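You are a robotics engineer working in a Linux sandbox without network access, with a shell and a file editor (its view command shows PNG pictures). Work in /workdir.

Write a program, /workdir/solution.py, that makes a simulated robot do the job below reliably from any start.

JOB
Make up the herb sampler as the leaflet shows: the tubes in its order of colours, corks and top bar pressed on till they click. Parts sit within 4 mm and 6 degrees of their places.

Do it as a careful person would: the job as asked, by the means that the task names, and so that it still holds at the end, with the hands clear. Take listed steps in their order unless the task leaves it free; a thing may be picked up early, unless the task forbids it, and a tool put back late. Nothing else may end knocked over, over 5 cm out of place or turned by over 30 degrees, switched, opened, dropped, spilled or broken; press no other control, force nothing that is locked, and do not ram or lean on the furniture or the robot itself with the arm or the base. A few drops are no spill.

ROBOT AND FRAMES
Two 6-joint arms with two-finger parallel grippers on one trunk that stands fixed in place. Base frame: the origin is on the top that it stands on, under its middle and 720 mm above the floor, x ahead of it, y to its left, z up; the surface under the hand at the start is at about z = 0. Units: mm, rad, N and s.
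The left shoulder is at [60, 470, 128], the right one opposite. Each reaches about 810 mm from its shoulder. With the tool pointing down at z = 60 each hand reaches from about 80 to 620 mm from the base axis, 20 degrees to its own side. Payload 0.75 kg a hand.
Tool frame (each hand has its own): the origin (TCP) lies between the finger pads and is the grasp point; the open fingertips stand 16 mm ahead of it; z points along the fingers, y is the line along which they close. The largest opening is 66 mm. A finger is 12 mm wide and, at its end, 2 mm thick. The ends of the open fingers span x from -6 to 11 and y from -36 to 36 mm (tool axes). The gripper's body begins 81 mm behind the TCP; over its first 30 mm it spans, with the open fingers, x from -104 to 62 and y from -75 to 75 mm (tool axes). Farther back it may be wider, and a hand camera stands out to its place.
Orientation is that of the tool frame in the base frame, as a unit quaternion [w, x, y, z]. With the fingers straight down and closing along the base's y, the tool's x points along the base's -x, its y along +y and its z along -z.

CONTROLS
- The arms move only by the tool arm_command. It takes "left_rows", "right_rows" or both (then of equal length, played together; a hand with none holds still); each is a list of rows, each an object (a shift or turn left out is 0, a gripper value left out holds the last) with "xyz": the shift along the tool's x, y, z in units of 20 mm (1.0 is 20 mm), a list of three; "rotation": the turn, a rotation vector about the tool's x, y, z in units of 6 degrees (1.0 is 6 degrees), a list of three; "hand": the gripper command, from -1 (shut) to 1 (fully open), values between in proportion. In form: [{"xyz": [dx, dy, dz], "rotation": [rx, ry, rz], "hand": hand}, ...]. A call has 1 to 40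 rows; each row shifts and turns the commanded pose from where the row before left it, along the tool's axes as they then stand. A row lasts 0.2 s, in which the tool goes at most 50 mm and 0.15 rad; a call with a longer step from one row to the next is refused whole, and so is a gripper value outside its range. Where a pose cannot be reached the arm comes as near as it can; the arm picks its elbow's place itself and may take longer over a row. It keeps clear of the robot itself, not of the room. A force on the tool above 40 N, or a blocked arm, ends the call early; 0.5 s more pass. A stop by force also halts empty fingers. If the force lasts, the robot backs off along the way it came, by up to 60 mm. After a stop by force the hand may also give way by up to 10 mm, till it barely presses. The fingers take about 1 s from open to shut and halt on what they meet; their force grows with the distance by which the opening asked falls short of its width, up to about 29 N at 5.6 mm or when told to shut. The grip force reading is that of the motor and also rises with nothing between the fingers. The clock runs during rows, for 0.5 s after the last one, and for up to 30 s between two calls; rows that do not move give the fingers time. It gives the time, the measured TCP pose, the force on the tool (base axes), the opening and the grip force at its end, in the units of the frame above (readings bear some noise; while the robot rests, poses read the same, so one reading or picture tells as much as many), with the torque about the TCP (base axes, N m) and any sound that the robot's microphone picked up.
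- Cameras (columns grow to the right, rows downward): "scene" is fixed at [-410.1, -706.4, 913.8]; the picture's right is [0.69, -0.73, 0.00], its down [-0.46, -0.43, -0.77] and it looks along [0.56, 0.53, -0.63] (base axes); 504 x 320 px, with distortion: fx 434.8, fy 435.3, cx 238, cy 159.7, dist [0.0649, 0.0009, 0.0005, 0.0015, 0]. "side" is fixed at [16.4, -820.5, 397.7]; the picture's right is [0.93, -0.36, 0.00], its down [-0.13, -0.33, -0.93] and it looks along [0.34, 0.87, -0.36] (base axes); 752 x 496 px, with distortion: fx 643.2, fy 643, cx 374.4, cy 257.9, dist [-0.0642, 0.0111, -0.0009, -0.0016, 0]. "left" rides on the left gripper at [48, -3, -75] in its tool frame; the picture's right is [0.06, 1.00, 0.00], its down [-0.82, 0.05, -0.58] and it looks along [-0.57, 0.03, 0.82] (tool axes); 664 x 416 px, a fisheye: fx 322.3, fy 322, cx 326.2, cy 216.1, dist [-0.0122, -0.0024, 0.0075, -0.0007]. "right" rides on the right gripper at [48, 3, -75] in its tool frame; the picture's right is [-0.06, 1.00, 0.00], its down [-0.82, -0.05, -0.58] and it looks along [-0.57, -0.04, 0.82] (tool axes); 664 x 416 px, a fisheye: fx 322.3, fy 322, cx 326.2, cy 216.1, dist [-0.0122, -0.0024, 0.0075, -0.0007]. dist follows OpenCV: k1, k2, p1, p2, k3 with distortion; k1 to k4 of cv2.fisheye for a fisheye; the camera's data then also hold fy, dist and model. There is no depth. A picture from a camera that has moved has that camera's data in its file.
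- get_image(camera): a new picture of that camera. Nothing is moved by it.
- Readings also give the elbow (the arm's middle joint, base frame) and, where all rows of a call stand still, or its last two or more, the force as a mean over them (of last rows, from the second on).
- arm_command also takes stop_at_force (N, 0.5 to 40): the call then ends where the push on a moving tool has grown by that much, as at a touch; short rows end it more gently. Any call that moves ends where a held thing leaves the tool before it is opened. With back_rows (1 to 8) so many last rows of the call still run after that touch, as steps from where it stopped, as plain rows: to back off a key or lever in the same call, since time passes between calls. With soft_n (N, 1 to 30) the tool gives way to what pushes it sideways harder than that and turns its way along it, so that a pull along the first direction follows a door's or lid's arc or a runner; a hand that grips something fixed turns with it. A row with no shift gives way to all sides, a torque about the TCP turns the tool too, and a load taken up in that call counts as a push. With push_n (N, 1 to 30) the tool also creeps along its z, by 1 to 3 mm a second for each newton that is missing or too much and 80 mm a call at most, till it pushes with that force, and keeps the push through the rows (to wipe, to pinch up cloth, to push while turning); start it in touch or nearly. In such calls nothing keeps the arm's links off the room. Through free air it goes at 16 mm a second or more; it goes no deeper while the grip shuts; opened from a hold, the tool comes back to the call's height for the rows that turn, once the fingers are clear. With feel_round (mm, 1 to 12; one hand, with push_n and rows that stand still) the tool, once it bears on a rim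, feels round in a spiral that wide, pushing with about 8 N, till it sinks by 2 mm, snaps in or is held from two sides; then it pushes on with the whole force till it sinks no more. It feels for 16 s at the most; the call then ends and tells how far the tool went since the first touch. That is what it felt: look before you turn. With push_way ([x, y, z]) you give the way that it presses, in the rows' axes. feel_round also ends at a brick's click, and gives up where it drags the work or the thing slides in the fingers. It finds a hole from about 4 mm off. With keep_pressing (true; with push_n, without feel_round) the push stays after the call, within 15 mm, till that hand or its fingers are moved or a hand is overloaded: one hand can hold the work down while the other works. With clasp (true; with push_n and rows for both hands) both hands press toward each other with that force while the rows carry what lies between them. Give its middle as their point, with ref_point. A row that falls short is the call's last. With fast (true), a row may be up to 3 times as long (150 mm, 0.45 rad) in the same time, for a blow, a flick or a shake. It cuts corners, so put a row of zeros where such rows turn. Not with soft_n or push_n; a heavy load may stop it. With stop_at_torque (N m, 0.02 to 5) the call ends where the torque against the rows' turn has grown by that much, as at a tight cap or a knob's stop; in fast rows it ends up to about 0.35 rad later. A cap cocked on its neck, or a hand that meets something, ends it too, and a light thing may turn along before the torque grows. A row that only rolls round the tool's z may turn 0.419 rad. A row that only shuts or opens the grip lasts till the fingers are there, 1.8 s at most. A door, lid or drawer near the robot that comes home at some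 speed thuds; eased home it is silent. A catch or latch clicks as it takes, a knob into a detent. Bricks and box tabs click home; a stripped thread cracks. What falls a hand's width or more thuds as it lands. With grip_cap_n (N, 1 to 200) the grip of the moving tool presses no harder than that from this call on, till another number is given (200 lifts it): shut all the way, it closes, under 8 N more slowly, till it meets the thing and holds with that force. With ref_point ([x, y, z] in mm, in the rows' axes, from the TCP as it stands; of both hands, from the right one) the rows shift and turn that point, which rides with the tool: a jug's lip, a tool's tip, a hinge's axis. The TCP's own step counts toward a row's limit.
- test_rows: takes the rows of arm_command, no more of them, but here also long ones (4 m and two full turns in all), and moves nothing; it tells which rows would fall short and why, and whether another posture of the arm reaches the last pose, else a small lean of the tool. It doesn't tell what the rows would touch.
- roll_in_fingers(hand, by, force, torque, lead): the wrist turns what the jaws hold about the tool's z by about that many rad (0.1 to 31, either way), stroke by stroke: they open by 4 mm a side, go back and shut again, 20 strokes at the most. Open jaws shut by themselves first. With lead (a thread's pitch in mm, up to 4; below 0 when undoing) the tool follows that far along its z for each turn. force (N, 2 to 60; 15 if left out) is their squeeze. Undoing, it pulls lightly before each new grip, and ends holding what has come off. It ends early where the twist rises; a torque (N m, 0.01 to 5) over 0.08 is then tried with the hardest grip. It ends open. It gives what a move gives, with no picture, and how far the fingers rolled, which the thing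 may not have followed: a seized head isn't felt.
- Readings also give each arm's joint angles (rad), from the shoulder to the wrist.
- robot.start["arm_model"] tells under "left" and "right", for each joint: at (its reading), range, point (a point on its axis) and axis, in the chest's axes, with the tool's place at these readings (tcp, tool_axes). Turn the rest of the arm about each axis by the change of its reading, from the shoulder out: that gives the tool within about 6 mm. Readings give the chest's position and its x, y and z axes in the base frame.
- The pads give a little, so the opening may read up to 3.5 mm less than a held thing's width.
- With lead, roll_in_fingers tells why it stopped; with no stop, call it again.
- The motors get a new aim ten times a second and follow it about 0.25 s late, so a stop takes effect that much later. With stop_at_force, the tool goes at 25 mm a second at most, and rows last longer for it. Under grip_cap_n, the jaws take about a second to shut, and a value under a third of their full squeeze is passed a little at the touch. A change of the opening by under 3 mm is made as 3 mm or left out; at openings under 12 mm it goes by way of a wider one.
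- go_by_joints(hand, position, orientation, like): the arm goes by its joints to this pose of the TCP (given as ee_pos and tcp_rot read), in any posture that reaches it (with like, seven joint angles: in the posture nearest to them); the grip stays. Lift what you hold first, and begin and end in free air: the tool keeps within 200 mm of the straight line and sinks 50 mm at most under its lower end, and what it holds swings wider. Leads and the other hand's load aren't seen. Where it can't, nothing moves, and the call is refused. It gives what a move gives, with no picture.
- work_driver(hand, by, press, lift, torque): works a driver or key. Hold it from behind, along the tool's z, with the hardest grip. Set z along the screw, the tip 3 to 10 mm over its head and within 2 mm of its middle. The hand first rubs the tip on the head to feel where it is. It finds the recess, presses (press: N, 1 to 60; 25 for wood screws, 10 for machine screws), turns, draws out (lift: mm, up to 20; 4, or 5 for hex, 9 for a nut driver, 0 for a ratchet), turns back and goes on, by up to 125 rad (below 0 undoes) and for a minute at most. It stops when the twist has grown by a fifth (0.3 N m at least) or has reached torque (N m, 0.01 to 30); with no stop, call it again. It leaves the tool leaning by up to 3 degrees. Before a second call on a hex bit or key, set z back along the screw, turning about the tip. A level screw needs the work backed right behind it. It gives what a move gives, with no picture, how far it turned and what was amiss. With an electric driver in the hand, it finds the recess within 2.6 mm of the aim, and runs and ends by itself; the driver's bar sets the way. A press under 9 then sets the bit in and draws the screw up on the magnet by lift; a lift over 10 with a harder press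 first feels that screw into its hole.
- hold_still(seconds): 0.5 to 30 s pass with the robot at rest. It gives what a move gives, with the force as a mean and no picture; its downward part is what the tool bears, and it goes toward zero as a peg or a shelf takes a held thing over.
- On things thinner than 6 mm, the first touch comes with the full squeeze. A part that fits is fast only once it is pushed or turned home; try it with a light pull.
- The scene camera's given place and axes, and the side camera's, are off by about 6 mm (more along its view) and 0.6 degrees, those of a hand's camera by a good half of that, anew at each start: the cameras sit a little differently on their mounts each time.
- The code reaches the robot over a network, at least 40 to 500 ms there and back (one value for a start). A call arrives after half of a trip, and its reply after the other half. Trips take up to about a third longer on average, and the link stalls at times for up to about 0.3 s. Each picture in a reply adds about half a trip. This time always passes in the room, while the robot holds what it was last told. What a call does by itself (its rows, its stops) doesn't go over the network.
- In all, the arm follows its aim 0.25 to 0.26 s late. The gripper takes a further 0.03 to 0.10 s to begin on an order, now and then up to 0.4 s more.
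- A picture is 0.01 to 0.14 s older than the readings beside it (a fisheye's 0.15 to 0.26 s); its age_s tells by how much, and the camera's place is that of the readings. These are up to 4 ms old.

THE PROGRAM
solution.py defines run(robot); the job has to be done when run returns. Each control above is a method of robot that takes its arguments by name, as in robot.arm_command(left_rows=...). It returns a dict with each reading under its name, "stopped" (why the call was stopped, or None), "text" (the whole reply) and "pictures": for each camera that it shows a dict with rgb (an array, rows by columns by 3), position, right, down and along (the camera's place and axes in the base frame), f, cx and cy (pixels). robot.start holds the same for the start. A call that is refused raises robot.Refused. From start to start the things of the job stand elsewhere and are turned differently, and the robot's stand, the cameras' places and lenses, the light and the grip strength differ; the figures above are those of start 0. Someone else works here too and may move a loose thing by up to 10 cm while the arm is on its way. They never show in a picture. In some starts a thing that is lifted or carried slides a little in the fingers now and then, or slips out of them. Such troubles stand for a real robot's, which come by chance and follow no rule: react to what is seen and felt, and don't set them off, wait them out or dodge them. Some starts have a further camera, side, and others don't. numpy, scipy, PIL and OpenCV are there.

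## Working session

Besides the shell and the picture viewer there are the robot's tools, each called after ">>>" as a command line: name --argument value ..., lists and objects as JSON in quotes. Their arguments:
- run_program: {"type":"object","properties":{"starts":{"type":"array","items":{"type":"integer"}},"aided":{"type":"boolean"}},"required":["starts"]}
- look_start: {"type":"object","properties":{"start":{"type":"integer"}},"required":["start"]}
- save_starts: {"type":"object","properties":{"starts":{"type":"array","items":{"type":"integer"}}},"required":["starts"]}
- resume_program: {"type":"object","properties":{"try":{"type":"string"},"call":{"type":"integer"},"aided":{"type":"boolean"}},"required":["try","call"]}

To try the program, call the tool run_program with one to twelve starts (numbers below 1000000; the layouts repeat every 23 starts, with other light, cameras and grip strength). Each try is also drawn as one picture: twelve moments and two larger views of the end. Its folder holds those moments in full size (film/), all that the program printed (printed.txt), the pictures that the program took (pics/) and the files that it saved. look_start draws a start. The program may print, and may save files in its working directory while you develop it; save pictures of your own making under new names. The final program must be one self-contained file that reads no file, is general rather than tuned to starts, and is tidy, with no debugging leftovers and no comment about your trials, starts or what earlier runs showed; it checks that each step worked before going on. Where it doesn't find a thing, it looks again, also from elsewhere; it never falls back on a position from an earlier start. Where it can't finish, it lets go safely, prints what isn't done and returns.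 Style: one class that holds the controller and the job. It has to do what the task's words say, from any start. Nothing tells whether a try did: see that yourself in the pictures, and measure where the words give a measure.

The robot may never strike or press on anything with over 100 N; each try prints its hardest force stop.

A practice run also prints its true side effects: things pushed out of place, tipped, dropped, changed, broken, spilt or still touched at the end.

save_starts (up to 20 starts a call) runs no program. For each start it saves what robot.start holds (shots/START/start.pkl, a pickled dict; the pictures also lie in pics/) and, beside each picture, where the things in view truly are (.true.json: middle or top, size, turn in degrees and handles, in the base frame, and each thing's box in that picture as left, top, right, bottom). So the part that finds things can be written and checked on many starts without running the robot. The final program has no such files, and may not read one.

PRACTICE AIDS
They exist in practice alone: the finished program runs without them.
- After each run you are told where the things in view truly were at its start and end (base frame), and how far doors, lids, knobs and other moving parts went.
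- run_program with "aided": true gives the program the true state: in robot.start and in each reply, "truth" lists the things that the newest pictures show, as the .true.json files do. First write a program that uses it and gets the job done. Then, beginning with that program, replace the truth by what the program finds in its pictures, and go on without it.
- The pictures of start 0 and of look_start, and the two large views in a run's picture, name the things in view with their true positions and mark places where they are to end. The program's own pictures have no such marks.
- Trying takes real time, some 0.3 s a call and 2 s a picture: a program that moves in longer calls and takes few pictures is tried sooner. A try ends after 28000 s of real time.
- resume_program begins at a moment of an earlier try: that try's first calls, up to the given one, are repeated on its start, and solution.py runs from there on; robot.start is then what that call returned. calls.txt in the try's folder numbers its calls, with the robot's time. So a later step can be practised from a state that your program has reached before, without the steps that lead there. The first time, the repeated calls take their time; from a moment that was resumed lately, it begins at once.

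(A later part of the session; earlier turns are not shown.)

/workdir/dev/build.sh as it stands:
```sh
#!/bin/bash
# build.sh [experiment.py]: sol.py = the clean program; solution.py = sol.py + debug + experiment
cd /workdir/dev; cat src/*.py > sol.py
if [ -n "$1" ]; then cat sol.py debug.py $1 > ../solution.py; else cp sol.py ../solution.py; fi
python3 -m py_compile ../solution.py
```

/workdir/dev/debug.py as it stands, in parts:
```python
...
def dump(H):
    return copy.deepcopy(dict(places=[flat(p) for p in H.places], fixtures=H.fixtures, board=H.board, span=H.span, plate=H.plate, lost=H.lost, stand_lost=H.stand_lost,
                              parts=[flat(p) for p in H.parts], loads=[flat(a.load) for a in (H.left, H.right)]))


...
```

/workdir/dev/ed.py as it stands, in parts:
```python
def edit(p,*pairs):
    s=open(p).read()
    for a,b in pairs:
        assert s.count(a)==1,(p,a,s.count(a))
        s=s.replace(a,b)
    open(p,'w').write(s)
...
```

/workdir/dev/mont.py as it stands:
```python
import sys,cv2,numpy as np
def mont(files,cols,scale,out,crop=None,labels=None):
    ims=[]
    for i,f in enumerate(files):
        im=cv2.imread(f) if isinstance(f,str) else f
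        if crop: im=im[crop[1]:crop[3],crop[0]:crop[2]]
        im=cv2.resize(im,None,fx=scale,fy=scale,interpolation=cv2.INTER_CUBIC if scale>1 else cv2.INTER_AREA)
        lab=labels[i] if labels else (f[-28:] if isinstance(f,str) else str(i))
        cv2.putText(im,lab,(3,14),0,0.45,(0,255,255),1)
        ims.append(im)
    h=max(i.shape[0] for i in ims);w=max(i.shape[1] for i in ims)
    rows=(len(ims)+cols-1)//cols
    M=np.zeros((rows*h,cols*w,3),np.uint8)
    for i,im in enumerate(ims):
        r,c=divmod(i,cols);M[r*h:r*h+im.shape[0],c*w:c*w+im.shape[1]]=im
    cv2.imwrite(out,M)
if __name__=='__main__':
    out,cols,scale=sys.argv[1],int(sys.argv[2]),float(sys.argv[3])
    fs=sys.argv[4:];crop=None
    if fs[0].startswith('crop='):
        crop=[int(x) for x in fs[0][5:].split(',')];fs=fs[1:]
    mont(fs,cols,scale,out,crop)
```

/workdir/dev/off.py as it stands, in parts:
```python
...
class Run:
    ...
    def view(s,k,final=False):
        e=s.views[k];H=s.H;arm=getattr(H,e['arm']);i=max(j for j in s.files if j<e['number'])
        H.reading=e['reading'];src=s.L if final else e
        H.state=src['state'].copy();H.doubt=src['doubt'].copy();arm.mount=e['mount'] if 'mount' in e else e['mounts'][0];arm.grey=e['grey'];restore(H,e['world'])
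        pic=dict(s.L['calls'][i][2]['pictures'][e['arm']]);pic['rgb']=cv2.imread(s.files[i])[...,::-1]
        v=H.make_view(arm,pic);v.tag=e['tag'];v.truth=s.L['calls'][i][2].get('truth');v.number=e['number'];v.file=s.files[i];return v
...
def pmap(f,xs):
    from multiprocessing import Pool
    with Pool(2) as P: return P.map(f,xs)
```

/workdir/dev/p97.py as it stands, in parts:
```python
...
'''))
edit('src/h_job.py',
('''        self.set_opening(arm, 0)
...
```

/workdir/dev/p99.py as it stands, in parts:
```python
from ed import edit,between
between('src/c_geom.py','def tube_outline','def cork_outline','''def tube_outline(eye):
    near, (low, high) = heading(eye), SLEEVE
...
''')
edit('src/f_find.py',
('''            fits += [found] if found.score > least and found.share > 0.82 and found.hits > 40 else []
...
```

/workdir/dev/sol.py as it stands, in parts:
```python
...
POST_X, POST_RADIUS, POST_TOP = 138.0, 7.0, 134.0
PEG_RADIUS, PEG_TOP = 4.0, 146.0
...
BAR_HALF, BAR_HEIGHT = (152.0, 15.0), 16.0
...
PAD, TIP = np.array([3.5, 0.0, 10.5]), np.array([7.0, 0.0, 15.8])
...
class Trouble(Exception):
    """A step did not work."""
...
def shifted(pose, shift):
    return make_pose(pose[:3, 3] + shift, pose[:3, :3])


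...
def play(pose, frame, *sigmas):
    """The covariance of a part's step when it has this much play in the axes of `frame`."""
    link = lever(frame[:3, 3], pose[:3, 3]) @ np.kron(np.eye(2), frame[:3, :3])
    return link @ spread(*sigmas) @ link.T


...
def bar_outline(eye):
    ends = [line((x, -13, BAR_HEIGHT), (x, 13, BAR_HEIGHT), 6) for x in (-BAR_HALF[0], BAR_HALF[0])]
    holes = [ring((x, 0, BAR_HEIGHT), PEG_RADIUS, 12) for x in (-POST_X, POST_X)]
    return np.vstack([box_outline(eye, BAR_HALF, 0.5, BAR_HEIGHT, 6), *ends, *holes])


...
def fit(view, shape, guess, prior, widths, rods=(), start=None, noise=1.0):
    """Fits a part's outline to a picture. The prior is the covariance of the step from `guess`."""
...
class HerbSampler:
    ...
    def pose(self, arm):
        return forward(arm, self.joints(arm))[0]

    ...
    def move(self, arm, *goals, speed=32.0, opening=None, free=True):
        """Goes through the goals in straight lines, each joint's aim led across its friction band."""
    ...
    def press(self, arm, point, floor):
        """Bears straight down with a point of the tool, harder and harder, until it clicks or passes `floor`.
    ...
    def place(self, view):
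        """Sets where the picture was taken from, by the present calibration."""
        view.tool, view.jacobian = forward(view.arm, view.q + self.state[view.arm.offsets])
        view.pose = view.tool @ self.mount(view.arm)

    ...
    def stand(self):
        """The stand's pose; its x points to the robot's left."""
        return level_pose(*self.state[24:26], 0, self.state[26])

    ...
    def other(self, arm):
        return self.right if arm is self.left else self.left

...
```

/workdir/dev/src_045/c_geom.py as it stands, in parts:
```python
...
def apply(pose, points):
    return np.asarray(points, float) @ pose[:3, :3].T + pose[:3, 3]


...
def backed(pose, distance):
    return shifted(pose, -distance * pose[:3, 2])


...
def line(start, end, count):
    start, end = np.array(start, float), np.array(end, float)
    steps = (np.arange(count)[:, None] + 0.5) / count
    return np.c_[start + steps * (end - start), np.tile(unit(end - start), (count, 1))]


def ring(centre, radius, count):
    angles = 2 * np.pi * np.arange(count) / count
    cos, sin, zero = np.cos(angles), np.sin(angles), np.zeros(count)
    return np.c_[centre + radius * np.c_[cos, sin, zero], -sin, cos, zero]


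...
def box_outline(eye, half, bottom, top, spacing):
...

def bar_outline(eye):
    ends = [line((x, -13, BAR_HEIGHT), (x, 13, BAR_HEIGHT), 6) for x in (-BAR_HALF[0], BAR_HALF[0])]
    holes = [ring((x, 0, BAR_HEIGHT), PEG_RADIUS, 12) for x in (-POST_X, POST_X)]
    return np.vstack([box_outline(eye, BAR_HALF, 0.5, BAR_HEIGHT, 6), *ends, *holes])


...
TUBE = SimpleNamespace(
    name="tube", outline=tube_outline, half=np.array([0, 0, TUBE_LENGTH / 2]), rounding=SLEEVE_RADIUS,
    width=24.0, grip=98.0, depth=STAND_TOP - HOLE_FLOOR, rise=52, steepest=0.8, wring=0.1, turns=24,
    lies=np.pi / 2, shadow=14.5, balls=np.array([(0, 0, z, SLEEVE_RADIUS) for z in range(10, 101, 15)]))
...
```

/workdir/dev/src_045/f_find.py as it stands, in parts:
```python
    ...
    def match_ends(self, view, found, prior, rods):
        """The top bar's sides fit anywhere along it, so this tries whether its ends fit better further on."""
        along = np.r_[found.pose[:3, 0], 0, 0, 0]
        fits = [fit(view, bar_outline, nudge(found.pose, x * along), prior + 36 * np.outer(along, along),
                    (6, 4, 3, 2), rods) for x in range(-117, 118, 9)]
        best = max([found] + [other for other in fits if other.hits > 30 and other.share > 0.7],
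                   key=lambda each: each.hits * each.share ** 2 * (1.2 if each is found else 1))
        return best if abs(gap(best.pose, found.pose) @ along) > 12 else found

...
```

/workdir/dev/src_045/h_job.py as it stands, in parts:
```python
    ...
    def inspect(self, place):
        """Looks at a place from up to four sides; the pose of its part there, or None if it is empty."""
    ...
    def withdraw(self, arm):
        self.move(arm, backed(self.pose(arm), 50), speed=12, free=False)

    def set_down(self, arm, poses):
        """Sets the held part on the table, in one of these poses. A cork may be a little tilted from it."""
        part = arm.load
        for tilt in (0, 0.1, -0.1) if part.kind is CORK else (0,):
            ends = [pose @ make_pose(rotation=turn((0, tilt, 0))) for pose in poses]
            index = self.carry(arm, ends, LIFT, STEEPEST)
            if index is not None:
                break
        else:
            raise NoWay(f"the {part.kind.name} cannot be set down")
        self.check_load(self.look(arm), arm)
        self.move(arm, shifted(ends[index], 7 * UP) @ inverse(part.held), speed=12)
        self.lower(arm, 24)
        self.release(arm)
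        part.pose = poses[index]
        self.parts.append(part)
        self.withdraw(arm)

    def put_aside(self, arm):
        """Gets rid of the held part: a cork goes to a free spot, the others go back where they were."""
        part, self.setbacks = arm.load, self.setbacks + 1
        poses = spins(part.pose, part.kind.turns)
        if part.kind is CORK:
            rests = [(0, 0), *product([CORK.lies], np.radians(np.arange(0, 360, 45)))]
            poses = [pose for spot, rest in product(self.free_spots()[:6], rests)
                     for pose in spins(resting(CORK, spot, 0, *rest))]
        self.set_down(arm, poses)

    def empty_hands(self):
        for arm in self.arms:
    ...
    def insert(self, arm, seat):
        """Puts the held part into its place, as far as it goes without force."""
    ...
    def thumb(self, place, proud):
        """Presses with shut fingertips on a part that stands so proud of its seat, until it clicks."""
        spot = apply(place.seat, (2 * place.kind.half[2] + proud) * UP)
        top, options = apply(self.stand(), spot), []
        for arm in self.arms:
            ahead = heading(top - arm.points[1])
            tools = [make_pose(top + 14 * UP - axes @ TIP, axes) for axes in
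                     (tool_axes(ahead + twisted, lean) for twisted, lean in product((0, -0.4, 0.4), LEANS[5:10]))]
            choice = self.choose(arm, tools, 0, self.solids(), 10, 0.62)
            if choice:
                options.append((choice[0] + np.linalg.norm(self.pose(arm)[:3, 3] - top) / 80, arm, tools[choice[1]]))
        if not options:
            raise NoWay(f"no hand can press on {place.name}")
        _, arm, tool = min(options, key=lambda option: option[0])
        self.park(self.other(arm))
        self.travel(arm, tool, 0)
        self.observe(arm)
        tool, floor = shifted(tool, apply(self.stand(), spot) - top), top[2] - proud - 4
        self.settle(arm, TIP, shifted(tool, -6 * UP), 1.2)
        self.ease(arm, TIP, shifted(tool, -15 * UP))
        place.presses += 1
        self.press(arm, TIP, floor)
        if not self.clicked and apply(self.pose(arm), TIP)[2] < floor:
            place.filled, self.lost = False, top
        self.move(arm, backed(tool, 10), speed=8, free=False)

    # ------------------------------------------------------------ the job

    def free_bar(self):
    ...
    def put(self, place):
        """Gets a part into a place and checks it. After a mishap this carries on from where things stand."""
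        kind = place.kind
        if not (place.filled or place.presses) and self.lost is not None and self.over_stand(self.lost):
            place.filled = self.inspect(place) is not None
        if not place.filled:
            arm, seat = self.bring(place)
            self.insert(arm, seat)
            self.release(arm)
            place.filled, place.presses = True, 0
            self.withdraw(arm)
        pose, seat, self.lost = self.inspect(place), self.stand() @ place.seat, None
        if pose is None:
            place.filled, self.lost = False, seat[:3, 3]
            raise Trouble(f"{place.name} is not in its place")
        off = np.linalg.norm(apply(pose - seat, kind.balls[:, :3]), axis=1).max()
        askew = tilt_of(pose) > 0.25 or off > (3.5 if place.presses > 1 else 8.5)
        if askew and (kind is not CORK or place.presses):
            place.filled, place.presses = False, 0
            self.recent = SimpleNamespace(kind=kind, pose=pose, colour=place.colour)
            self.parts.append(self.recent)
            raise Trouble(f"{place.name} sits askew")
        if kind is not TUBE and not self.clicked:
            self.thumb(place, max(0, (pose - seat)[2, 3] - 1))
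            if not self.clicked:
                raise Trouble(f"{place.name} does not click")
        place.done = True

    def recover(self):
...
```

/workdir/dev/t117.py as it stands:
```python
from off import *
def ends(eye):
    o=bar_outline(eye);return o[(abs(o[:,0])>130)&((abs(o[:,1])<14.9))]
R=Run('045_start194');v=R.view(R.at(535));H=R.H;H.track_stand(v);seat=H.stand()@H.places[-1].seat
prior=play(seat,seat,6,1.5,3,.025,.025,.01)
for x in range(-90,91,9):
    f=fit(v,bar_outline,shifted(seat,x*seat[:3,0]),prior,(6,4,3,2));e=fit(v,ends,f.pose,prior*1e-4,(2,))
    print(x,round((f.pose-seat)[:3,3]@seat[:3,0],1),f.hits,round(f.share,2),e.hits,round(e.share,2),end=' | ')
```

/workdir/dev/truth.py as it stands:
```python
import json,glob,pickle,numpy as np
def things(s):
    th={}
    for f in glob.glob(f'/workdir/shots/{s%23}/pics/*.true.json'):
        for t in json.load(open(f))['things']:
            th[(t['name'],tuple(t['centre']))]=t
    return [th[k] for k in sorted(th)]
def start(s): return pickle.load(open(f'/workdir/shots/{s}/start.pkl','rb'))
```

```bash
cd /workdir/dev; cat src/e_see.py src/g_plan.py
```

```text
    # ------------------------------------------------------------ seeing

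    def mount(self, arm):
        step = self.state[arm.mounting].reshape(2, 3) @ arm.mount[:3, :3].T
        return nudge(arm.mount, step.ravel())

    def look(self, arm):
        """A picture from the arm's camera, taken at rest."""
        self.call(self.robot.hold_still, seconds=0.5)
        picture = self.robot.get_image(camera=arm.name)["pictures"][arm.name]
        if arm.mount is None:
            axes = Rotation.from_matrix(np.c_[picture["right"], picture["down"], picture["along"]])
            arm.mount = inverse(self.read_pose(arm)) @ make_pose(picture["position"], axes.as_matrix())
        return self.make_view(arm, picture)

    def make_view(self, arm, picture):
        lens = SimpleNamespace(centre=np.array([picture["cx"], picture["cy"]]),
                               focal=np.array([picture["f"], picture["fy"]]),
                               bend=np.r_[picture["dist"][3::-1], 1.0])
        rgb = np.asarray(picture["rgb"], np.float32)
        view = SimpleNamespace(arm=arm, lens=lens, q=self.joints(arm) - self.state[arm.offsets],
                               opening=self.opening(arm), rgb=rgb)
        view.smooth = cv2.GaussianBlur(np.sqrt(rgb / 255), (0, 0), 0.7)
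        view.grain = max(0.008, 3.0 * float(np.median(abs(np.diff(view.smooth, axis=1)))))
        self.place(view)
        self.mask_fingers(view)
        self.balance(view)
        return view

    def balance(self, view):
        """Adds hue, saturation and lightness, measured against the grey of the table."""
        arm, soft = view.arm, cv2.GaussianBlur(view.rgb, (0, 0), 1.0) + 6
        spots = np.log(soft[::3, ::3][view.clear[::3, ::3] > 0])
        spots = spots[spots.sum(1) > np.percentile(spots.sum(1), 30)]
        casts, grey = spots - spots.mean(1, keepdims=True), np.full(3, 5.0) if arm.grey is None else arm.grey
        for radius in (0.25, 0.16, 0.08, 0.05) if arm.grey is None else (0.07, 0.05):
            near = spots[np.linalg.norm(casts - (grey - grey.mean()), axis=1) < radius]
            grey = np.median(near, axis=0) if len(near) > 200 else grey
        arm.grey = grey if arm.grey is None else arm.grey
        red, green, blue = (soft / np.exp(grey)).astype(np.float32).transpose(2, 0, 1)
        view.light = np.maximum(np.maximum(red, green), blue)
        view.colour = np.dstack([red - (green + blue) / 2, 0.866 * (green - blue)]) / view.light[..., None]
        view.hue = np.degrees(np.arctan2(view.colour[..., 1], view.colour[..., 0]))
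        view.saturation, view.glare = np.linalg.norm(view.colour, axis=2), soft[..., 0] > 250

    def place(self, view):
        """Sets where the picture was taken from, by the present calibration."""
        view.tool, view.jacobian = forward(view.arm, view.q + self.state[view.arm.offsets])
        view.pose = view.tool @ self.mount(view.arm)

    def mask_fingers(self, view):
        height, width = view.rgb.shape[:2]
        rows, columns = np.mgrid[:height, :width]
        clear = np.hypot(columns - view.lens.centre[0], rows - view.lens.centre[1]) < 1.02 * view.lens.focal[0]
        clear = clear.astype(np.float32)
        for side in (1, -1):
            corners = (FINGER_BORDER + (0, view.opening / 2, 0)) * (1, side, 1)
            points = np.vstack([line(a, b, 8)[:, :3] for a, b in zip(corners, corners[1:])])
            pixels = pixels_of(view, apply(view.tool, points))
            pixels = np.vstack([pixels, (pixels[-1, 0], 2 * height), (pixels[0, 0], 2 * height)])
            cv2.fillPoly(clear, [pixels.round().astype(np.int32)], 0)
        clear[[0, -1]] = clear[:, [0, -1]] = 0
        view.clear = cv2.erode(clear, np.ones((7, 7), np.uint8))

    def learn(self, view, guess, found, link, extra):
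        """Updates the calibration from a fit whose step from `guess` is link @ state + noise."""
        prior = link @ self.doubt @ link.T + extra
        gain = self.doubt @ link.T @ np.linalg.inv(prior)
        self.state = self.state + gain @ gap(found.pose, guess)
        self.place(view)
        return self.doubt - gain @ (prior - found.doubt) @ gain.T

    def link(self, view, guess, rides=False):
        """How a thing at `guess` would seem to move for an error in each calibrated value."""
        link = np.zeros((6, len(self.state)))
        link[:, view.arm.mounting] = -lever(view.pose[:3, 3], guess[:3, 3]) @ np.kron(np.eye(2), view.pose[:3, :3])
        if not rides:
            link[:, view.arm.offsets] = -lever(view.tool[:3, 3], guess[:3, 3]) @ view.jacobian
        return link

    def calibrate_mount(self, views):
        """Finds how the camera sits on the hand, from the edges of the fingers, which stay put in all pictures."""
        view = SimpleNamespace(**vars(views[-1]))
        view.smooth, view.clear = np.mean([each.smooth for each in views], axis=0), np.ones_like(view.clear)
        self.place(view)
        outline = finger_outline(view.opening)
        slopes = np.sort([np.linalg.norm(np.gradient(each.smooth, axis=(0, 1)), axis=(0, 3)) for each in views], 0)
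        lasting = cv2.GaussianBlur(np.minimum(slopes[1], 0.03), (0, 0), 1.5)
        weights = np.concatenate([np.full(count, 1 / count) for *_, count in FINGER_EDGES * 2])
        shifts = np.mgrid[-10:11, -10:11, -18:19:1.5].reshape(3, -1).T
        pixels = project(view.lens, in_picture(view, view.tool, outline)[0] - shifts[:, None])
        shift = shifts[(sample(lasting, pixels) @ weights).argmax()]
        link, extra = self.link(view, view.tool, rides=True), spread(0.3, 0.1, 0.3, 0.002, 0.002, 0.002)
        found = fit(view, lambda eye: outline, view.tool, link @ self.doubt @ link.T + extra,
                    (4, 3, 2), start=shifted(view.tool, -view.pose[:3, :3] @ shift), noise=0.5)
        if found.share > 0.88:
            self.doubt = self.learn(view, view.tool, found, link, extra)
            for each in views:
                self.place(each)
                self.mask_fingers(each)
        return found.share > 0.88

    def stand(self):
        """The stand's pose; its x points to the robot's left."""
        return level_pose(*self.state[24:26], 0, self.state[26])

    def rods(self):
        """What may hide parts of the stand: the things in it, and those in the hands."""
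        things = [(arm.load.kind, self.pose(arm) @ arm.load.held) for arm in self.arms if arm.load]
        things += self.fitted()
        return [(*apply(pose, kind.balls[[0, -1], :3] * (1, 0, 1)), kind.shadow) for kind, pose in things]

    def fitted(self):
        """Kind and pose of each part that has been put in its place."""
        return [(place.kind, self.stand() @ place.seat) for place in self.places if place.filled]

    def expect_stand(self, view):
        """How errors in the calibrated values would seem to move the stand, and the covariance of that."""
        self.place(view)
        link = self.link(view, self.stand())
        link[[0, 1, 5], 24:] = np.eye(3)
        return link, link @ self.doubt @ link.T + STAND_PLAY

    def track_stand(self, view, tries=3, start=None):
        """Fits the stand near where it is believed to be and learns from it; the fit, or None."""
        self.doubt[24:, 24:] += spread(0.3, 0.3, 0.001)
        before, rods = self.state.copy(), self.rods()
        for final in (False, True):
            guess, (link, prior) = self.stand(), self.expect_stand(view)
            found = fit(view, stand_outline, guess, prior, (4, 3, 2), rods, start, noise=1.5)
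            for attempt in range(0 if final else tries):
                if found.share > 0.8:
                    break
                near = nudge(guess, (attempt > 0) * self.random.normal(size=6) * (6, 6, 5, 0.03, 0.03, 0.02))
                other = fit(view, stand_outline, guess, prior, (14, 10, 7, 4, 3, 2), rods, near, noise=1.5)
                found = other if other.hits > found.hits else found
            expected = np.linalg.norm(gap(found.pose, guess) * [1, 1, 1, 150, 150, 150]) < 4
            if found.share < 0.62 or found.hits < (15 if expected and not final else 40):
                self.state = before
                self.place(view)
                return None
            seen = inverse(view.pose) @ found.pose
            doubt = self.learn(view, guess, found, link, STAND_PLAY)
            start = view.pose @ seen
            if final or expected:
                self.doubt = doubt
                return found

    def teak(self, view):
        """+1 where the picture shows the colour of teak, -1 where it does not, 0 where hidden."""
        teak = (view.hue > 13) & (view.hue < 33 + 12 * view.glare) & (view.saturation > 0.28) & (view.light > 0.4)
        return (2 * teak.astype(np.float32) - 1) * view.clear

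    def free_stand(self, pose):
        """Takes the stand to be somewhere about this pose, whatever was known of it."""
        self.state[24:] = *pose[:2, 3], self.state[26] + wrapped(2 * (heading(pose[:3, 0]) - self.state[26])) / 2
        self.doubt[24:], self.doubt[:, 24:] = 0, 0
        self.doubt[24:, 24:] = spread(30, 30, 0.2)

    def find_stand(self, view):
        """Searches the whole picture for the stand, which may have been moved; the fit, or None."""
        self.place(view)
        points, pixels = top_view(view, STAND_TOP, *TABLE, 4)
        (length, width), rim = STAND_HALF, 14
        patches = [(0, 0, length + rim, width + rim, -0.7), (0, 0, length, width, 1), (0, 0, 120, 10, 0)]
        score, index, yaw = best_placing(sample(self.teak(view), pixels), patches, np.radians(np.arange(0, 180, 3)), 4)
        before = self.state.copy(), self.doubt.copy()
        for near in [level_pose(*points[index][:2], 0, yaw)] * int(score > 0.25) + [self.stand()]:
            self.free_stand(near)
            found = self.track_stand(view, 25)
            seen = inverse(view.pose) @ self.stand()
            self.state, self.doubt = (part.copy() for part in before)
            _, prior = self.expect_stand(view)
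            if found and found.share > 0.7 and found.hits > 70:
                step = gap(view.pose @ seen, self.stand())
                if step @ np.linalg.solve(prior, step) > 30:
                    self.free_stand(view.pose @ seen)
                return self.track_stand(view, 0, view.pose @ seen)
        return None

    # ------------------------------------------------------------ planning

    def other(self, arm):
        return self.right if arm is self.left else self.left

    def solids(self, without=None):
        """All that stands on the table, and the clutter that there may be beyond the outermost parts."""
        solids = [(level_pose(*POLE[0], 0), 900 * UP, POLE[1]), *self.fixtures.values(), *self.stand_solids()]
        solids += [(level_pose(400, y + side * 500, 0), np.array([500, 500, CLUTTER_HEIGHT]), 0.0)
                   for y, side in zip(self.span, (-1, 1))]
        return solids + [solid_of(part.kind, part.pose) for part in self.parts if part is not without]

    def route(self, arm, start, goal, balls, solids, thorough=False):
        """The corners of the shortest of some ways over and in front of things that keeps clear; or None."""
        ends, front = np.array([start[:3, 3], goal[:3, 3]]), self.stand()[:3, 1]
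        tight = room([start, goal], balls, solids, BODY_MARGIN) - 1.5

        def clear(corners, margin):
            poses = np.array([pose for leg in zip(corners, corners[1:]) for pose in trace(arm, *leg, 9, False)])
            need = np.minimum(margin, (tight + 0.1 * np.linalg.norm(poses[:, None, :3, 3] - ends, axis=2)).min(1))
            return (room(poses, balls, solids, BODY_MARGIN) > need).all() and follow(arm, poses, reserve=0.25)

        def ways_out(pose, margin, chance):
            home = unit((arm.points[1] - pose[:3, 3]) * (1, 1, 0))
            ways = [[pose] + [shifted(pose, up * UP)] * (up > 0) + [shifted(pose, up * UP + out)] * int(out.any())
                    for up, out in product((0, 40, 90, 140), (0 * front, 70 * front, 130 * front, 90 * home + 30 * UP))]
            for way in self.random.choice(len(ways), chance):
                step = self.random.normal((0, 0, 60, 0, 0, 0), (70, 70, 50, 0.3, 0.3, 0.6))
                corners = ways[way][:self.random.integers(1, 3)]
                ways.append(corners + [nudge(corners[-1], step)])
            return [way for way in ways if len(way) == 1 or clear(way, margin)]

        def length(pair):
            way = pair[0] + pair[1][::-1]
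            return sum(np.linalg.norm(gap(*leg)[:3]) + 25 for leg in zip(way, way[1:]))

        if clear([start, goal], 15):
            return [goal]
        for margin, chance in ((15, 0), (10, 0), (6, 0), (6, 150))[:4 if thorough else 3]:
            pairs = product(ways_out(start, margin, chance), ways_out(goal, margin, chance))
            for out, into in sorted(pairs, key=length)[:600]:
                if clear([out[-1], into[-1]], margin):
                    return out[1:] + into[::-1]
        return None

    def travel(self, arm, goal, opening=None):
        """Goes to a pose without touching anything, with the hand or with what it holds."""
        balls, load = hand_balls(max(self.opening(arm), opening or 0)), arm.load
        if load:
            balls = np.vstack([balls, np.c_[apply(load.held, load.kind.balls[:, :3]), load.kind.balls[:, 3]]])
        beside, its_load = self.pose(self.other(arm)), self.other(arm).load
        solids = self.solids() + [(beside @ make_pose((-20, 0, -115)), np.array([85, 76, 130]), 0.0)]
        solids += [solid_of(its_load.kind, beside @ its_load.held)] if its_load else []
        here, aside = self.pose(arm), shifted(lookout(arm, PARKING), 20 * UP)
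        for thorough, stops in product((False, True), ([goal], [aside, goal])):
            if room(stops, balls, solids, 0).min() > 1 and follow(arm, [goal], reserve=0.25):
                legs = [self.route(arm, *leg, balls, solids, thorough) for leg in zip([here, aside], stops)]
                if all(legs):
                    return self.move(arm, *chain(*legs), opening=opening)
        raise NoWay(f"the {arm.name} arm finds no free way to {goal[:3, 3].round()}")

    def choose(self, arm, tools, opening, solids, rise, steepest, leeway=0):
        """Cost and index of the best tool pose that can be reached, left along the tool and risen from.

        With a leeway of 1 it goes a little further than a plan may. After setbacks chance has a say,
        so that the same thing is not tried again and again.
        """
        chains = [[tool, backed(tool, 25), backed(tool, 50), shifted(tool, rise * UP)] for tool in tools]
        fair = [k for k, tool in enumerate(tools) if abs(lean_of(tool)) < steepest + 0.08 * leeway
                and abs(twist(arm, tool)) < 1.9 + 0.15 * leeway
                and max(stretch(arm, pose) for pose in chains[k]) < WRIST_REACH - 10 + 6 * leeway]
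        spaces = room([chains[k] for k in fair], hand_balls(opening), solids, self.margin).min(1) if fair else ()
        options = []
        for k, space in zip(fair, spaces):
            tool, risen = chains[k][0], chains[k][-1]
            cost = ((lean_of(tool) - 0.2) / 0.25) ** 2 + (twist(arm, tool) / 0.8) ** 2 + 60 * abs(tool[2, 1])
            cost += max(0, 12 - space) ** 2 / 6 + max(0, stretch(arm, risen) - 550) / 20
            options += [(cost + self.random.uniform(0, 2 * self.setbacks), k)] if space > 2.5 - 1.5 * leeway else []
        for cost, k in sorted(options):
            if follow(arm, chains[k], reserve=0.35 - 0.05 * leeway):
                return cost, k
        return None

    def grip(self, part, facing, lean, roll, off_middle):
        """The tool pose that takes hold of a part, and how the part then sits in the tool."""
        point, axes = apply(part.pose, (off_middle, 0, part.kind.grip)), tool_axes(facing, lean)
        point -= (point - middle_of(part.kind, part.pose)) @ axes[:, 1] * axes[:, 1]
        tips = hand_balls(0)[:2]
        floor = TRAY_FLOOR if part.kind is CORK and tilt_of(part.pose) < 2.6 else 2.0
        point[2] = max(point[2], floor - ((tips[:, :3] - PAD) @ axes[2] - tips[:, 3]).min() + 14 * abs(roll))
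        held = inverse(make_pose(point - axes @ PAD, axes)) @ part.pose
        if part.kind is not BAR:
            held = held @ level_pose(0, 0, 0, heading(held[1, :3]) - np.pi / 2)
        axes = tool_axes(facing, lean, roll)
        return make_pose(point - axes @ PAD, axes), held

    def long_way(self, part):
        """The heading across which a part has to be gripped; None if any will do."""
        axis = part.pose[:3, 0 if part.kind is BAR else 2]
        return heading(axis) if abs(axis[2]) < 0.98 else None

    def plan(self, part, targets, rise, steepest, solids, off_middle=0):
        """The best arm and grip with which to take a part to one of the target poses, or None."""
        plans, kind, along = [], part.kind, self.long_way(part)
        for arm, lean in product(self.arms, LEANS):
            if along is None:
                groups = [heading(part.pose[:3, 3] - arm.points[1]) + np.radians(np.arange(-90, 91, 15))]
            else:
                groups = along + np.radians((0, 180, 90, 270) if kind is CORK else (0, 180))[:, None]
            for facings in groups:
                ways = list(product(facings, [lean], [0.0] if along is None else ROLLS, [off_middle]))
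                tools, helds = zip(*(self.grip(part, *way) for way in ways))
                end = self.choose(arm, [target @ inverse(helds[0]) for target in targets],
                                  kind.width + LET_GO, solids, rise, steepest)
                start = end and self.choose(arm, tools, kind.width + TAKE, solids, LIFT, STEEPEST)
                if start:
                    way = ways[start[1]]
                    plans.append(SimpleNamespace(cost=start[0] + end[0], arm=arm, way=way, stops=(
                        backed(tools[start[1]], 50), shifted(targets[end[1]] @ inverse(helds[0]), rise * UP))))
        for plan in sorted(plans, key=lambda plan: plan.cost)[:4]:
            parked, balls = lookout(plan.arm, PARKING), hand_balls(kind.width)
            if all(self.route(plan.arm, parked, stop, balls, solids) for stop in plan.stops):
                return plan
        return None

    def free_spots(self, without=None):
        """Places on the table with room around them, those near the robot and between the arms first.

        The edge of the board would tip a part, so its surroundings are a last resort.
        """
        grid = np.mgrid[170:396:15, -330:331:30, 10:11].reshape(3, -1).T.astype(float)
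        grid = grid[(distance_to(grid, self.solids(without)) > 48) & ((grid[:, 0] < 300) | (abs(grid[:, 1]) < 100))]
        grid = grid[distance_to(grid, self.board if self.margin else []) > 32]
        ranks = np.linalg.norm(grid - (220, -20, 0), axis=1) + 300 * (grid[:, 0] > 250)
        spots = []
        for spot in grid[np.argsort(ranks + self.random.uniform(0, 30 * self.setbacks, len(grid)))]:
            spots += [spot] if all(np.linalg.norm(spot - taken) > 55 for taken in spots) else []
        return spots

    def plan_stopover(self, part, targets):
        """A plan to set a tube or cork down so that it can go on from there, and the poses to set it in.

        It is stood up, best where the hand for its place can get it. Failing that, it is first laid
        the handy way round.
        """
        def plan_from(pose, *ends):
            return self.plan(SimpleNamespace(kind=kind, pose=pose), *ends, solids)

        kind, upright, spots, options = part.kind, tilt_of(part.pose) < 0.5, self.free_spots(part), []
        stands, solids = [spins(resting(kind, spot, 0)) for spot in spots], self.solids(part)
        for standing in stands:
            plan = self.plan(part, standing, LIFT, STEEPEST, solids)
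            then = plan and plan_from(standing[0], targets, kind.rise, kind.steepest)
            if then or plan and not (upright and self.margin):
                options.append((plan.cost + (then.cost if then else 25), plan, standing))
            if then and options[-1][0] < 12:
                break
        for spot in spots[:0 if options or upright else 10]:
            for toward in np.radians(np.arange(0, 360, 45)):
                lying = spins(resting(kind, spot, 0, kind.lies, toward))
                if distance_to(apply(lying[0], kind.balls[:, :3]), solids).min() > 35:
                    plan = self.plan(part, lying, LIFT, STEEPEST, solids)
                    then = plan and plan_from(lying[0], list(chain(*stands[:8])), LIFT, STEEPEST)
                    options += [(plan.cost + then.cost, plan, lying)] if then else []
            if len(options) > 3:
                break
        return min(options, key=lambda option: option[0], default=(0, None, None))[1:]

    def plan_bar(self, bar, pose):
        """A plan to put the top bar on from this pose, with all the tubes and corks in the stand; or None."""
        *others, seat = [self.stand() @ place.seat for place in self.places]
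        solids = self.solids(bar) + [solid_of(place.kind, other) for place, other in zip(self.places, others)]
        return self.plan(SimpleNamespace(kind=BAR, pose=pose), spins(seat, BAR.turns), BAR.rise, BAR.steepest, solids)

    def plan_shift(self, bar):
        """A plan to lay the top bar where it can be put on from, and the poses to lay it in.

        If it lies too near the stand for anything else, it is taken toward one of its ends.
        """
        solids, options = self.solids(bar), []
        grips = [off_middle for off_middle in ([0] if self.margin else BAR_GRIPS)
                 if self.plan(bar, [bar.pose], LIFT, STEEPEST, solids, off_middle)]
        spots = np.mgrid[160:491:15, -120:181:50, 0:1].reshape(3, -1).T
        for off_middle, spot in product(grips, sorted(spots, key=lambda spot: np.linalg.norm(spot - bar.pose[:3, 3]))):
            poses = spins(level_pose(*spot, heading(bar.pose[:3, 0])), BAR.turns)
            if len(options) < 6 and distance_to(apply(poses[0], BAR.balls[:, :3]), solids).min() > 22:
                plan = self.plan(bar, poses, LIFT, STEEPEST, solids, off_middle)
                then = plan and self.plan_bar(bar, poses[0])
                options += [(plan.cost + then.cost, plan, poses)] if then else []
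        return min(options, key=lambda option: option[0], default=(0, None, None))[1:]
```

```bash
cd /workdir/dev; ./build.sh none.py; python3 t117.py; echo; for d in /workdir/runs/0{27,30,31,35,37,45}_*; do awk -v d=$d '/> (insert|thumb|take|inspect|put)/{p=$4} /heard: snap/{print p}' $d/log.txt; done | sort | uniq -c; grep -c "STOPPED" /workdir/runs/0{27,30,31,35,37,45}_*/log.txt | grep -v ":0"
```

```text
-90 -90.0 19 0.43 0 0.0 | -81 -81.0 22 0.51 0 0.0 | -72 -70.5 26 0.6 1 0.06 | -63 -63.0 23 0.66 0 0.0 | -54 -54.0 25 0.89 0 0.0 | -45 -45.0 23 0.85 0 0.0 | -36 -36.0 25 0.89 0 0.0 | -27 -27.0 23 0.85 0 0.0 | -18 -18.0 26 0.93 0 0.0 | -9 -9.0 23 0.85 0 0.0 | 0 -0.0 26 0.93 0 0.0 | 9 9.0 25 0.89 0 0.0 | 18 18.0 26 0.93 0 0.0 | 27 27.0 32 0.89 0 0.0 | 36 36.0 33 0.89 0 0.0 | 45 45.0 34 0.89 0 0.0 | 54 54.0 31 0.89 0 0.0 | 63 63.0 33 0.89 0 0.0 | 72 72.0 33 0.89 0 0.0 | 81 81.0 33 0.89 0 0.0 | 90 90.0 25 0.89 0 0.0 | 
    488 thumb
/workdir/runs/027_start62/log.txt:1
/workdir/runs/027_start73/log.txt:1
/workdir/runs/030_start103/log.txt:1
/workdir/runs/030_start107/log.txt:1
/workdir/runs/030_start108/log.txt:1
/workdir/runs/031_start118/log.txt:1
/workdir/runs/031_start122/log.txt:1
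/workdir/runs/035_start153/log.txt:1
/workdir/runs/035_start157/log.txt:2
/workdir/runs/035_start158/log.txt:1
/workdir/runs/045_start192/log.txt:1
/workdir/runs/045_start194/log.txt:15
/workdir/runs/045_start196/log.txt:1
/workdir/runs/045_start201/log.txt:1
```

```bash
cd /workdir/dev; (time python3 t110.py) 2>&1 | tail -5; cat off.py | head -60
```

```text
Counter({'own': 96, 'locate': 80, 'watch': 78, 'measure': 75})

real	0m48.273s
user	1m29.005s
sys	0m1.019s
import os
os.environ['OMP_NUM_THREADS']=os.environ['OPENBLAS_NUM_THREADS']='1'
"""offline access to the pictures of a run"""
import pickle,glob,os,json,copy
from sol import *
cv2.setNumThreads(0)
from mont import mont
import truth
exec(open('/workdir/dev/debug.py').read())
class Fake:
    class Refused(Exception): pass
class Run:
        s.path=path if os.path.isdir(path) else '/workdir/runs/'+path
        s.L=pickle.load(open(s.path+'/log.pkl','rb'));s.seed=int(s.path.rstrip('/').split('start')[-1])
        files=sorted((f for f in glob.glob(s.path+'/pics/*.png') if not os.path.basename(f).startswith('000_')),key=lambda f:int(os.path.basename(f).split('_')[0]))
        gi=[i for i,c in enumerate(s.L['calls']) if c[0]=='get_image']
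        s.files=dict(zip(gi,files[len(files)-len(gi):]));s.views=s.L['views']
        r=Fake();r.start=s.L['start'];s.H=HerbSampler(r)
    def view(s,k,final=False):
        e=s.views[k];H=s.H;arm=getattr(H,e['arm']);i=max(j for j in s.files if j<e['number'])
        H.reading=e['reading'];src=s.L if final else e
        H.state=src['state'].copy();H.doubt=src['doubt'].copy();arm.mount=e['mount'] if 'mount' in e else e['mounts'][0];arm.grey=e['grey'];restore(H,e['world'])
        pic=dict(s.L['calls'][i][2]['pictures'][e['arm']]);pic['rgb']=cv2.imread(s.files[i])[...,::-1]
        v=H.make_view(arm,pic);v.tag=e['tag'];v.truth=s.L['calls'][i][2].get('truth');v.number=e['number'];v.file=s.files[i];return v
    def find(s,word): return [k for k,e in enumerate(s.views) if word in e['tag']]
    def at(s,number): return [k for k,e in enumerate(s.views) if e['number']==number][0]
def image(v,scale=1):
    im=np.ascontiguousarray(v.rgb[...,::-1].astype(np.uint8))
    return cv2.resize(im,None,fx=scale,fy=scale,interpolation=cv2.INTER_CUBIC) if scale!=1 else im
def dots(im,px,scale=1,col=(255,0,255),r=1):
    for p in np.atleast_2d(px):
        if np.isfinite(p).all() and abs(p).max()<5000: cv2.circle(im,tuple((((p+.5)*scale-.5)*16).round().astype(int).tolist()),int(r*16),col,-1,cv2.LINE_AA,4)
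def outline(im,v,pose,shape,scale=1,col=(255,0,255),r=1):
    o=shape(apply(inverse(pose),v.pose[:3,3]));dots(im,pixels_of(v,apply(pose,o[:,:3])),scale,col,r)
def crop(im,c,half,scale=1):
    c=(np.array(c)*scale).astype(int);h=(np.array(half)*scale*np.ones(2)).astype(int)
    p=cv2.copyMakeBorder(im,4000//4,4000//4,4000//4,4000//4,cv2.BORDER_CONSTANT);c=np.clip(c,-1000+h,np.array(im.shape[1::-1])+1000-h)+1000
    return p[c[1]-h[1]:c[1]+h[1],c[0]-h[0]:c[0]+h[0]].copy()
def label(im,text): cv2.putText(im,text,(3,13),0,.42,(0,0,0),3);cv2.putText(im,text,(3,13),0,.42,(0,255,255),1);return im
def start_view(s,name):
    r=Fake();r.start=truth.start(s);H=HerbSampler(r);arm=getattr(H,name);r.get_image=lambda camera:r.start;r.hold_still=lambda seconds:r.start
    return H,H.look(arm)
def true_in(s,name): return json.load(open(f'/workdir/shots/{s}/pics/000_{name}.true.json'))['things']

def replay(path):
    """views in order with a calibration that is redone by the present code"""
    R=Run(path);r=Fake();r.start=R.L['start'];H=HerbSampler(r)
    for e in R.views:
        arm=getattr(H,e['arm']);i=max(j for j in R.files if j<e['number']);H.reading=e['reading']
        if arm.mount is None: arm.mount=e['mount'] if 'mount' in e else e['mounts'][0]
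        pic=dict(R.L['calls'][i][2]['pictures'][e['arm']]);pic['rgb']=cv2.imread(R.files[i])[...,::-1]
        v=H.make_view(arm,pic);v.tag=e['tag'];v.seed=R.seed;v.number=e['number'];yield H,v

def views_of(path,*tags):
    """views with the final offline calibration"""
    st=pickle.load(open(path+'/recal.pkl','rb'))
    for H,v in replay(path):
        if v.tag.startswith(tags):
            H.state,H.doubt=st[0].copy(),st[1].copy();H.place(v);H.mask_fingers(v);yield H,v
```

```bash
cd /workdir/dev; cat > t118.py <<'E'
"""support for the bar's ends at the true pose and at slid poses"""
from off import *
B=pickle.load(open('bars.pkl','rb'))
def ends(eye):
    o=bar_outline(eye);return o[(abs(o[:,0])>130)&((abs(o[:,1])<14.9))]
def one(run):
    R=Run(run);out=[]
    for b in [b for b in B if b['run']==run]:
        v=R.view(b['k']);H=R.H;H.state=b['state'].copy();H.place(v);pose=b['pose']
        rods=H.rods() if b['what']=='locate' else ()
        prior=play(pose,pose,6,1.5,3,.025,.025,.01);row=[]
        for x in range(-117,118,9):
            f=fit(v,bar_outline,shifted(pose,x*pose[:3,0]),prior,(6,4,3,2),rods);e=fit(v,ends,f.pose,prior*1e-4,(2,),rods)
            row.append(((f.pose-pose)[:3,3]@pose[:3,0],f.hits,f.share,e.hits,e.share))
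        out.append((b['what'],run,b['num'],np.array(row)))
    return out
if __name__=='__main__':
    res=sum(pmap(one,sorted({b['run'] for b in B})),[]);pickle.dump(res,open('ends.pkl','wb'))
    for what in ('locate','own','watch','measure'):
        t=[];w=[]
        for r in res:
            if r[0]!=what: continue
            a=r[3];ok=(a[:,1]>30)&(a[:,2]>.7)
            n=a[(abs(a[:,0])<5)&ok];f=a[(abs(a[:,0])>12)&ok]
            t.append(n[n[:,3].argmax(),3:] if len(n) else (0,0));w.append(f[f[:,3].argmax(),3:] if len(f) else (0,0))
        t=np.array(t);w=np.array(w)
        print(what,len(t),'true hits pct',np.percentile(t[:,0],[0,5,10,25,50,75]),'share',np.percentile(t[t[:,0]>5,1],[0,5,10,25,50]).round(2))
        print('   wrong hits pct',np.percentile(w[:,0],[50,75,90,95,100]),'worst',[tuple(x.round(2)) for x in w[np.argsort(-w[:,0])[:6]]])
E
time python3 t118.py
```

```text
locate 80 true hits pct [ 0.   18.85 21.   22.   23.   23.  ] share [0.79 0.91 0.94 0.96 1.  ]
   wrong hits pct [ 5.   8.  12.1 16.  17. ] worst [(np.float64(17.0), np.float64(0.74)), (np.float64(16.0), np.float64(0.7)), (np.float64(16.0), np.float64(0.7)), (np.float64(16.0), np.float64(0.53)), (np.float64(16.0), np.float64(0.7)), (np.float64(15.0), np.float64(0.65))]
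own 96 true hits pct [ 0.   9.5 18.5 22.  22.  23. ] share [0.26 0.59 0.84 0.96 0.96]
   wrong hits pct [ 6. 10. 12. 15. 18.] worst [(np.float64(18.0), np.float64(0.49)), (np.float64(18.0), np.float64(0.78)), (np.float64(16.0), np.float64(0.7)), (np.float64(15.0), np.float64(0.65)), (np.float64(15.0), np.float64(0.65)), (np.float64(15.0), np.float64(0.65))]
watch 78 true hits pct [ 0.   19.85 20.   21.   23.   23.  ] share [0.74 0.86 0.87 0.91 1.  ]
   wrong hits pct [ 0.    3.75 12.6  18.   22.  ] worst [(np.float64(22.0), np.float64(0.55)), (np.float64(21.0), np.float64(0.54)), (np.float64(20.0), np.float64(0.5)), (np.float64(18.0), np.float64(0.46)), (np.float64(18.0), np.float64(0.51)), (np.float64(17.0), np.float64(0.45))]
measure 75 true hits pct [ 0.  18.7 20.  21.5 22.  23. ] share [0.76 0.83 0.89 0.91 0.96]
   wrong hits pct [12. 13. 15. 16. 25.] worst [(np.float64(25.0), np.float64(0.56)), (np.float64(17.0), np.float64(0.74)), (np.float64(16.0), np.float64(0.7)), (np.float64(16.0), np.float64(0.48)), (np.float64(16.0), np.float64(0.7)), (np.float64(16.0), np.float64(0.35))]
real	0m44.390s
user	1m24.359s
sys	0m0.870s
```

```bash
cd /workdir/dev; cat > /tmp/e.py <<'E'
import sys;sys.path.insert(0,'/workdir/dev')
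from ed import edit
edit('src/c_geom.py',('''def bar_outline(eye):
    ends = [line((x, -13, BAR_HEIGHT), (x, 13, BAR_HEIGHT), 6) for x in (-BAR_HALF[0], BAR_HALF[0])]
    holes = [ring((x, 0, BAR_HEIGHT), PEG_RADIUS, 12) for x in (-POST_X, POST_X)]
    return np.vstack([box_outline(eye, BAR_HALF, 0.5, BAR_HEIGHT, 6), *ends, *holes])
''','''def bar_ends():
    ends = [line((x, -13, BAR_HEIGHT), (x, 13, BAR_HEIGHT), 6) for x in (-BAR_HALF[0], BAR_HALF[0])]
    return np.vstack(ends + [ring((x, 0, BAR_HEIGHT), PEG_RADIUS, 12) for x in (-POST_X, POST_X)])


def bar_outline(eye):
    return np.vstack([box_outline(eye, BAR_HALF, 0.5, BAR_HEIGHT, 6), bar_ends()])
'''))
edit('src/f_find.py',('''        """The top bar's sides fit anywhere along it, so this tries whether its ends fit better further on."""
        along''','''        """The top bar's sides fit anywhere along it, so this tries whether an end of it shows further on."""
        def shows_end(other):
            ends = fit(view, lambda eye: bar_ends(), other.pose, 1e-4 * prior, (2,), rods)
            return ends.hits > 12 and ends.share > 0.8

        along'''),
('''if other.hits > 30 and other.share > 0.7],''','''if other.hits > 30 and other.share > 0.7 and shows_end(other)],'''))
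edit('src/h_job.py',('''        place.presses += 1
        self.press(arm, TIP, floor)
        if not self.clicked and apply(self.pose(arm), TIP)[2] < floor:
            place.filled, self.lost = False, top
        self.move(arm, backed(tool, 10), speed=8, free=False)
''','''        place.presses += 1
        try:
            self.press(arm, TIP, floor)
            if not self.clicked and apply(self.pose(arm), TIP)[2] < floor:
                place.filled, self.lost = False, top
        finally:
            self.move(arm, backed(tool, 10), speed=8, free=False)
'''),
('''        """Gets a part into a place and checks it. After a mishap this carries on from where things stand."""
        kind = place.kind
        if not (place.filled''','''        """Gets a part into a place and checks it. After a mishap this carries on from where things stand."""
        if not (place.filled'''),
('''            self.withdraw(arm)
        pose, seat, self.lost = self.inspect(place), self.stand() @ place.seat, None
''','''            self.withdraw(arm)
        if not (place.presses and self.clicked):
            proud = self.check_seat(place)
            if place.kind is not TUBE and not self.clicked:
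                self.thumb(place, proud)
                if not self.clicked:
                    raise Trouble(f"{place.name} does not click")
        place.done = True

    def check_seat(self, place):
        """Makes sure that a part is in its place and straight; returns how proud of its seat it stands."""
        kind, pose, seat, self.lost = place.kind, self.inspect(place), self.stand() @ place.seat, None
'''),
('''        if kind is not TUBE and not self.clicked:
            self.thumb(place, max(0, (pose - seat)[2, 3] - 1))
            if not self.clicked:
                raise Trouble(f"{place.name} does not click")
        place.done = True
''','''        return max(0, (pose - seat)[2, 3] - 1)
'''))
E
python3 /tmp/e.py; grep -n "def put(" -A42 src/h_job.py; awk 'length>120' src/*.py
```

```text
375:    def put(self, place):
376-        """Gets a part into a place and checks it. After a mishap this carries on from where things stand."""
377-        if not (place.filled or place.presses) and self.lost is not None and self.over_stand(self.lost):
378-            place.filled = self.inspect(place) is not None
379-        if not place.filled:
380-            arm, seat = self.bring(place)
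381-            self.insert(arm, seat)
382-            self.release(arm)
383-            place.filled, place.presses = True, 0
384-            self.withdraw(arm)
385-        if not (place.presses and self.clicked):
386-            proud = self.check_seat(place)
387-            if place.kind is not TUBE and not self.clicked:
388-                self.thumb(place, proud)
389-                if not self.clicked:
390-                    raise Trouble(f"{place.name} does not click")
391-        place.done = True
392-
393-    def check_seat(self, place):
394-        """Makes sure that a part is in its place and straight; returns how proud of its seat it stands."""
395-        kind, pose, seat, self.lost = place.kind, self.inspect(place), self.stand() @ place.seat, None
396-        if pose is None:
397-            place.filled, self.lost = False, seat[:3, 3]
398-            raise Trouble(f"{place.name} is not in its place")
399-        off = np.linalg.norm(apply(pose - seat, kind.balls[:, :3]), axis=1).max()
400-        askew = tilt_of(pose) > 0.25 or off > (3.5 if place.presses > 1 else 8.5)
401-        if askew and (kind is not CORK or place.presses):
402-            place.filled, place.presses = False, 0
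403-            self.recent = SimpleNamespace(kind=kind, pose=pose, colour=place.colour)
404-            self.parts.append(self.recent)
405-            raise Trouble(f"{place.name} sits askew")
406-        return max(0, (pose - seat)[2, 3] - 1)
407-
408-    def recover(self):
409-        """Takes the arms in hand, as after a stop, and looks for the stand if that is needed."""
410-        for arm in self.arms:
411-            self.anchor(arm)
412-        if self.stand_lost:
413-            self.survey_stand()
414-
415-    def persist(self, step, *arguments):
416-        """Does a step, and tries again when it goes wrong."""
417-        self.clicked, self.stand_sure, self.setbacks, self.margin = False, False, 0, BODY_MARGIN
```

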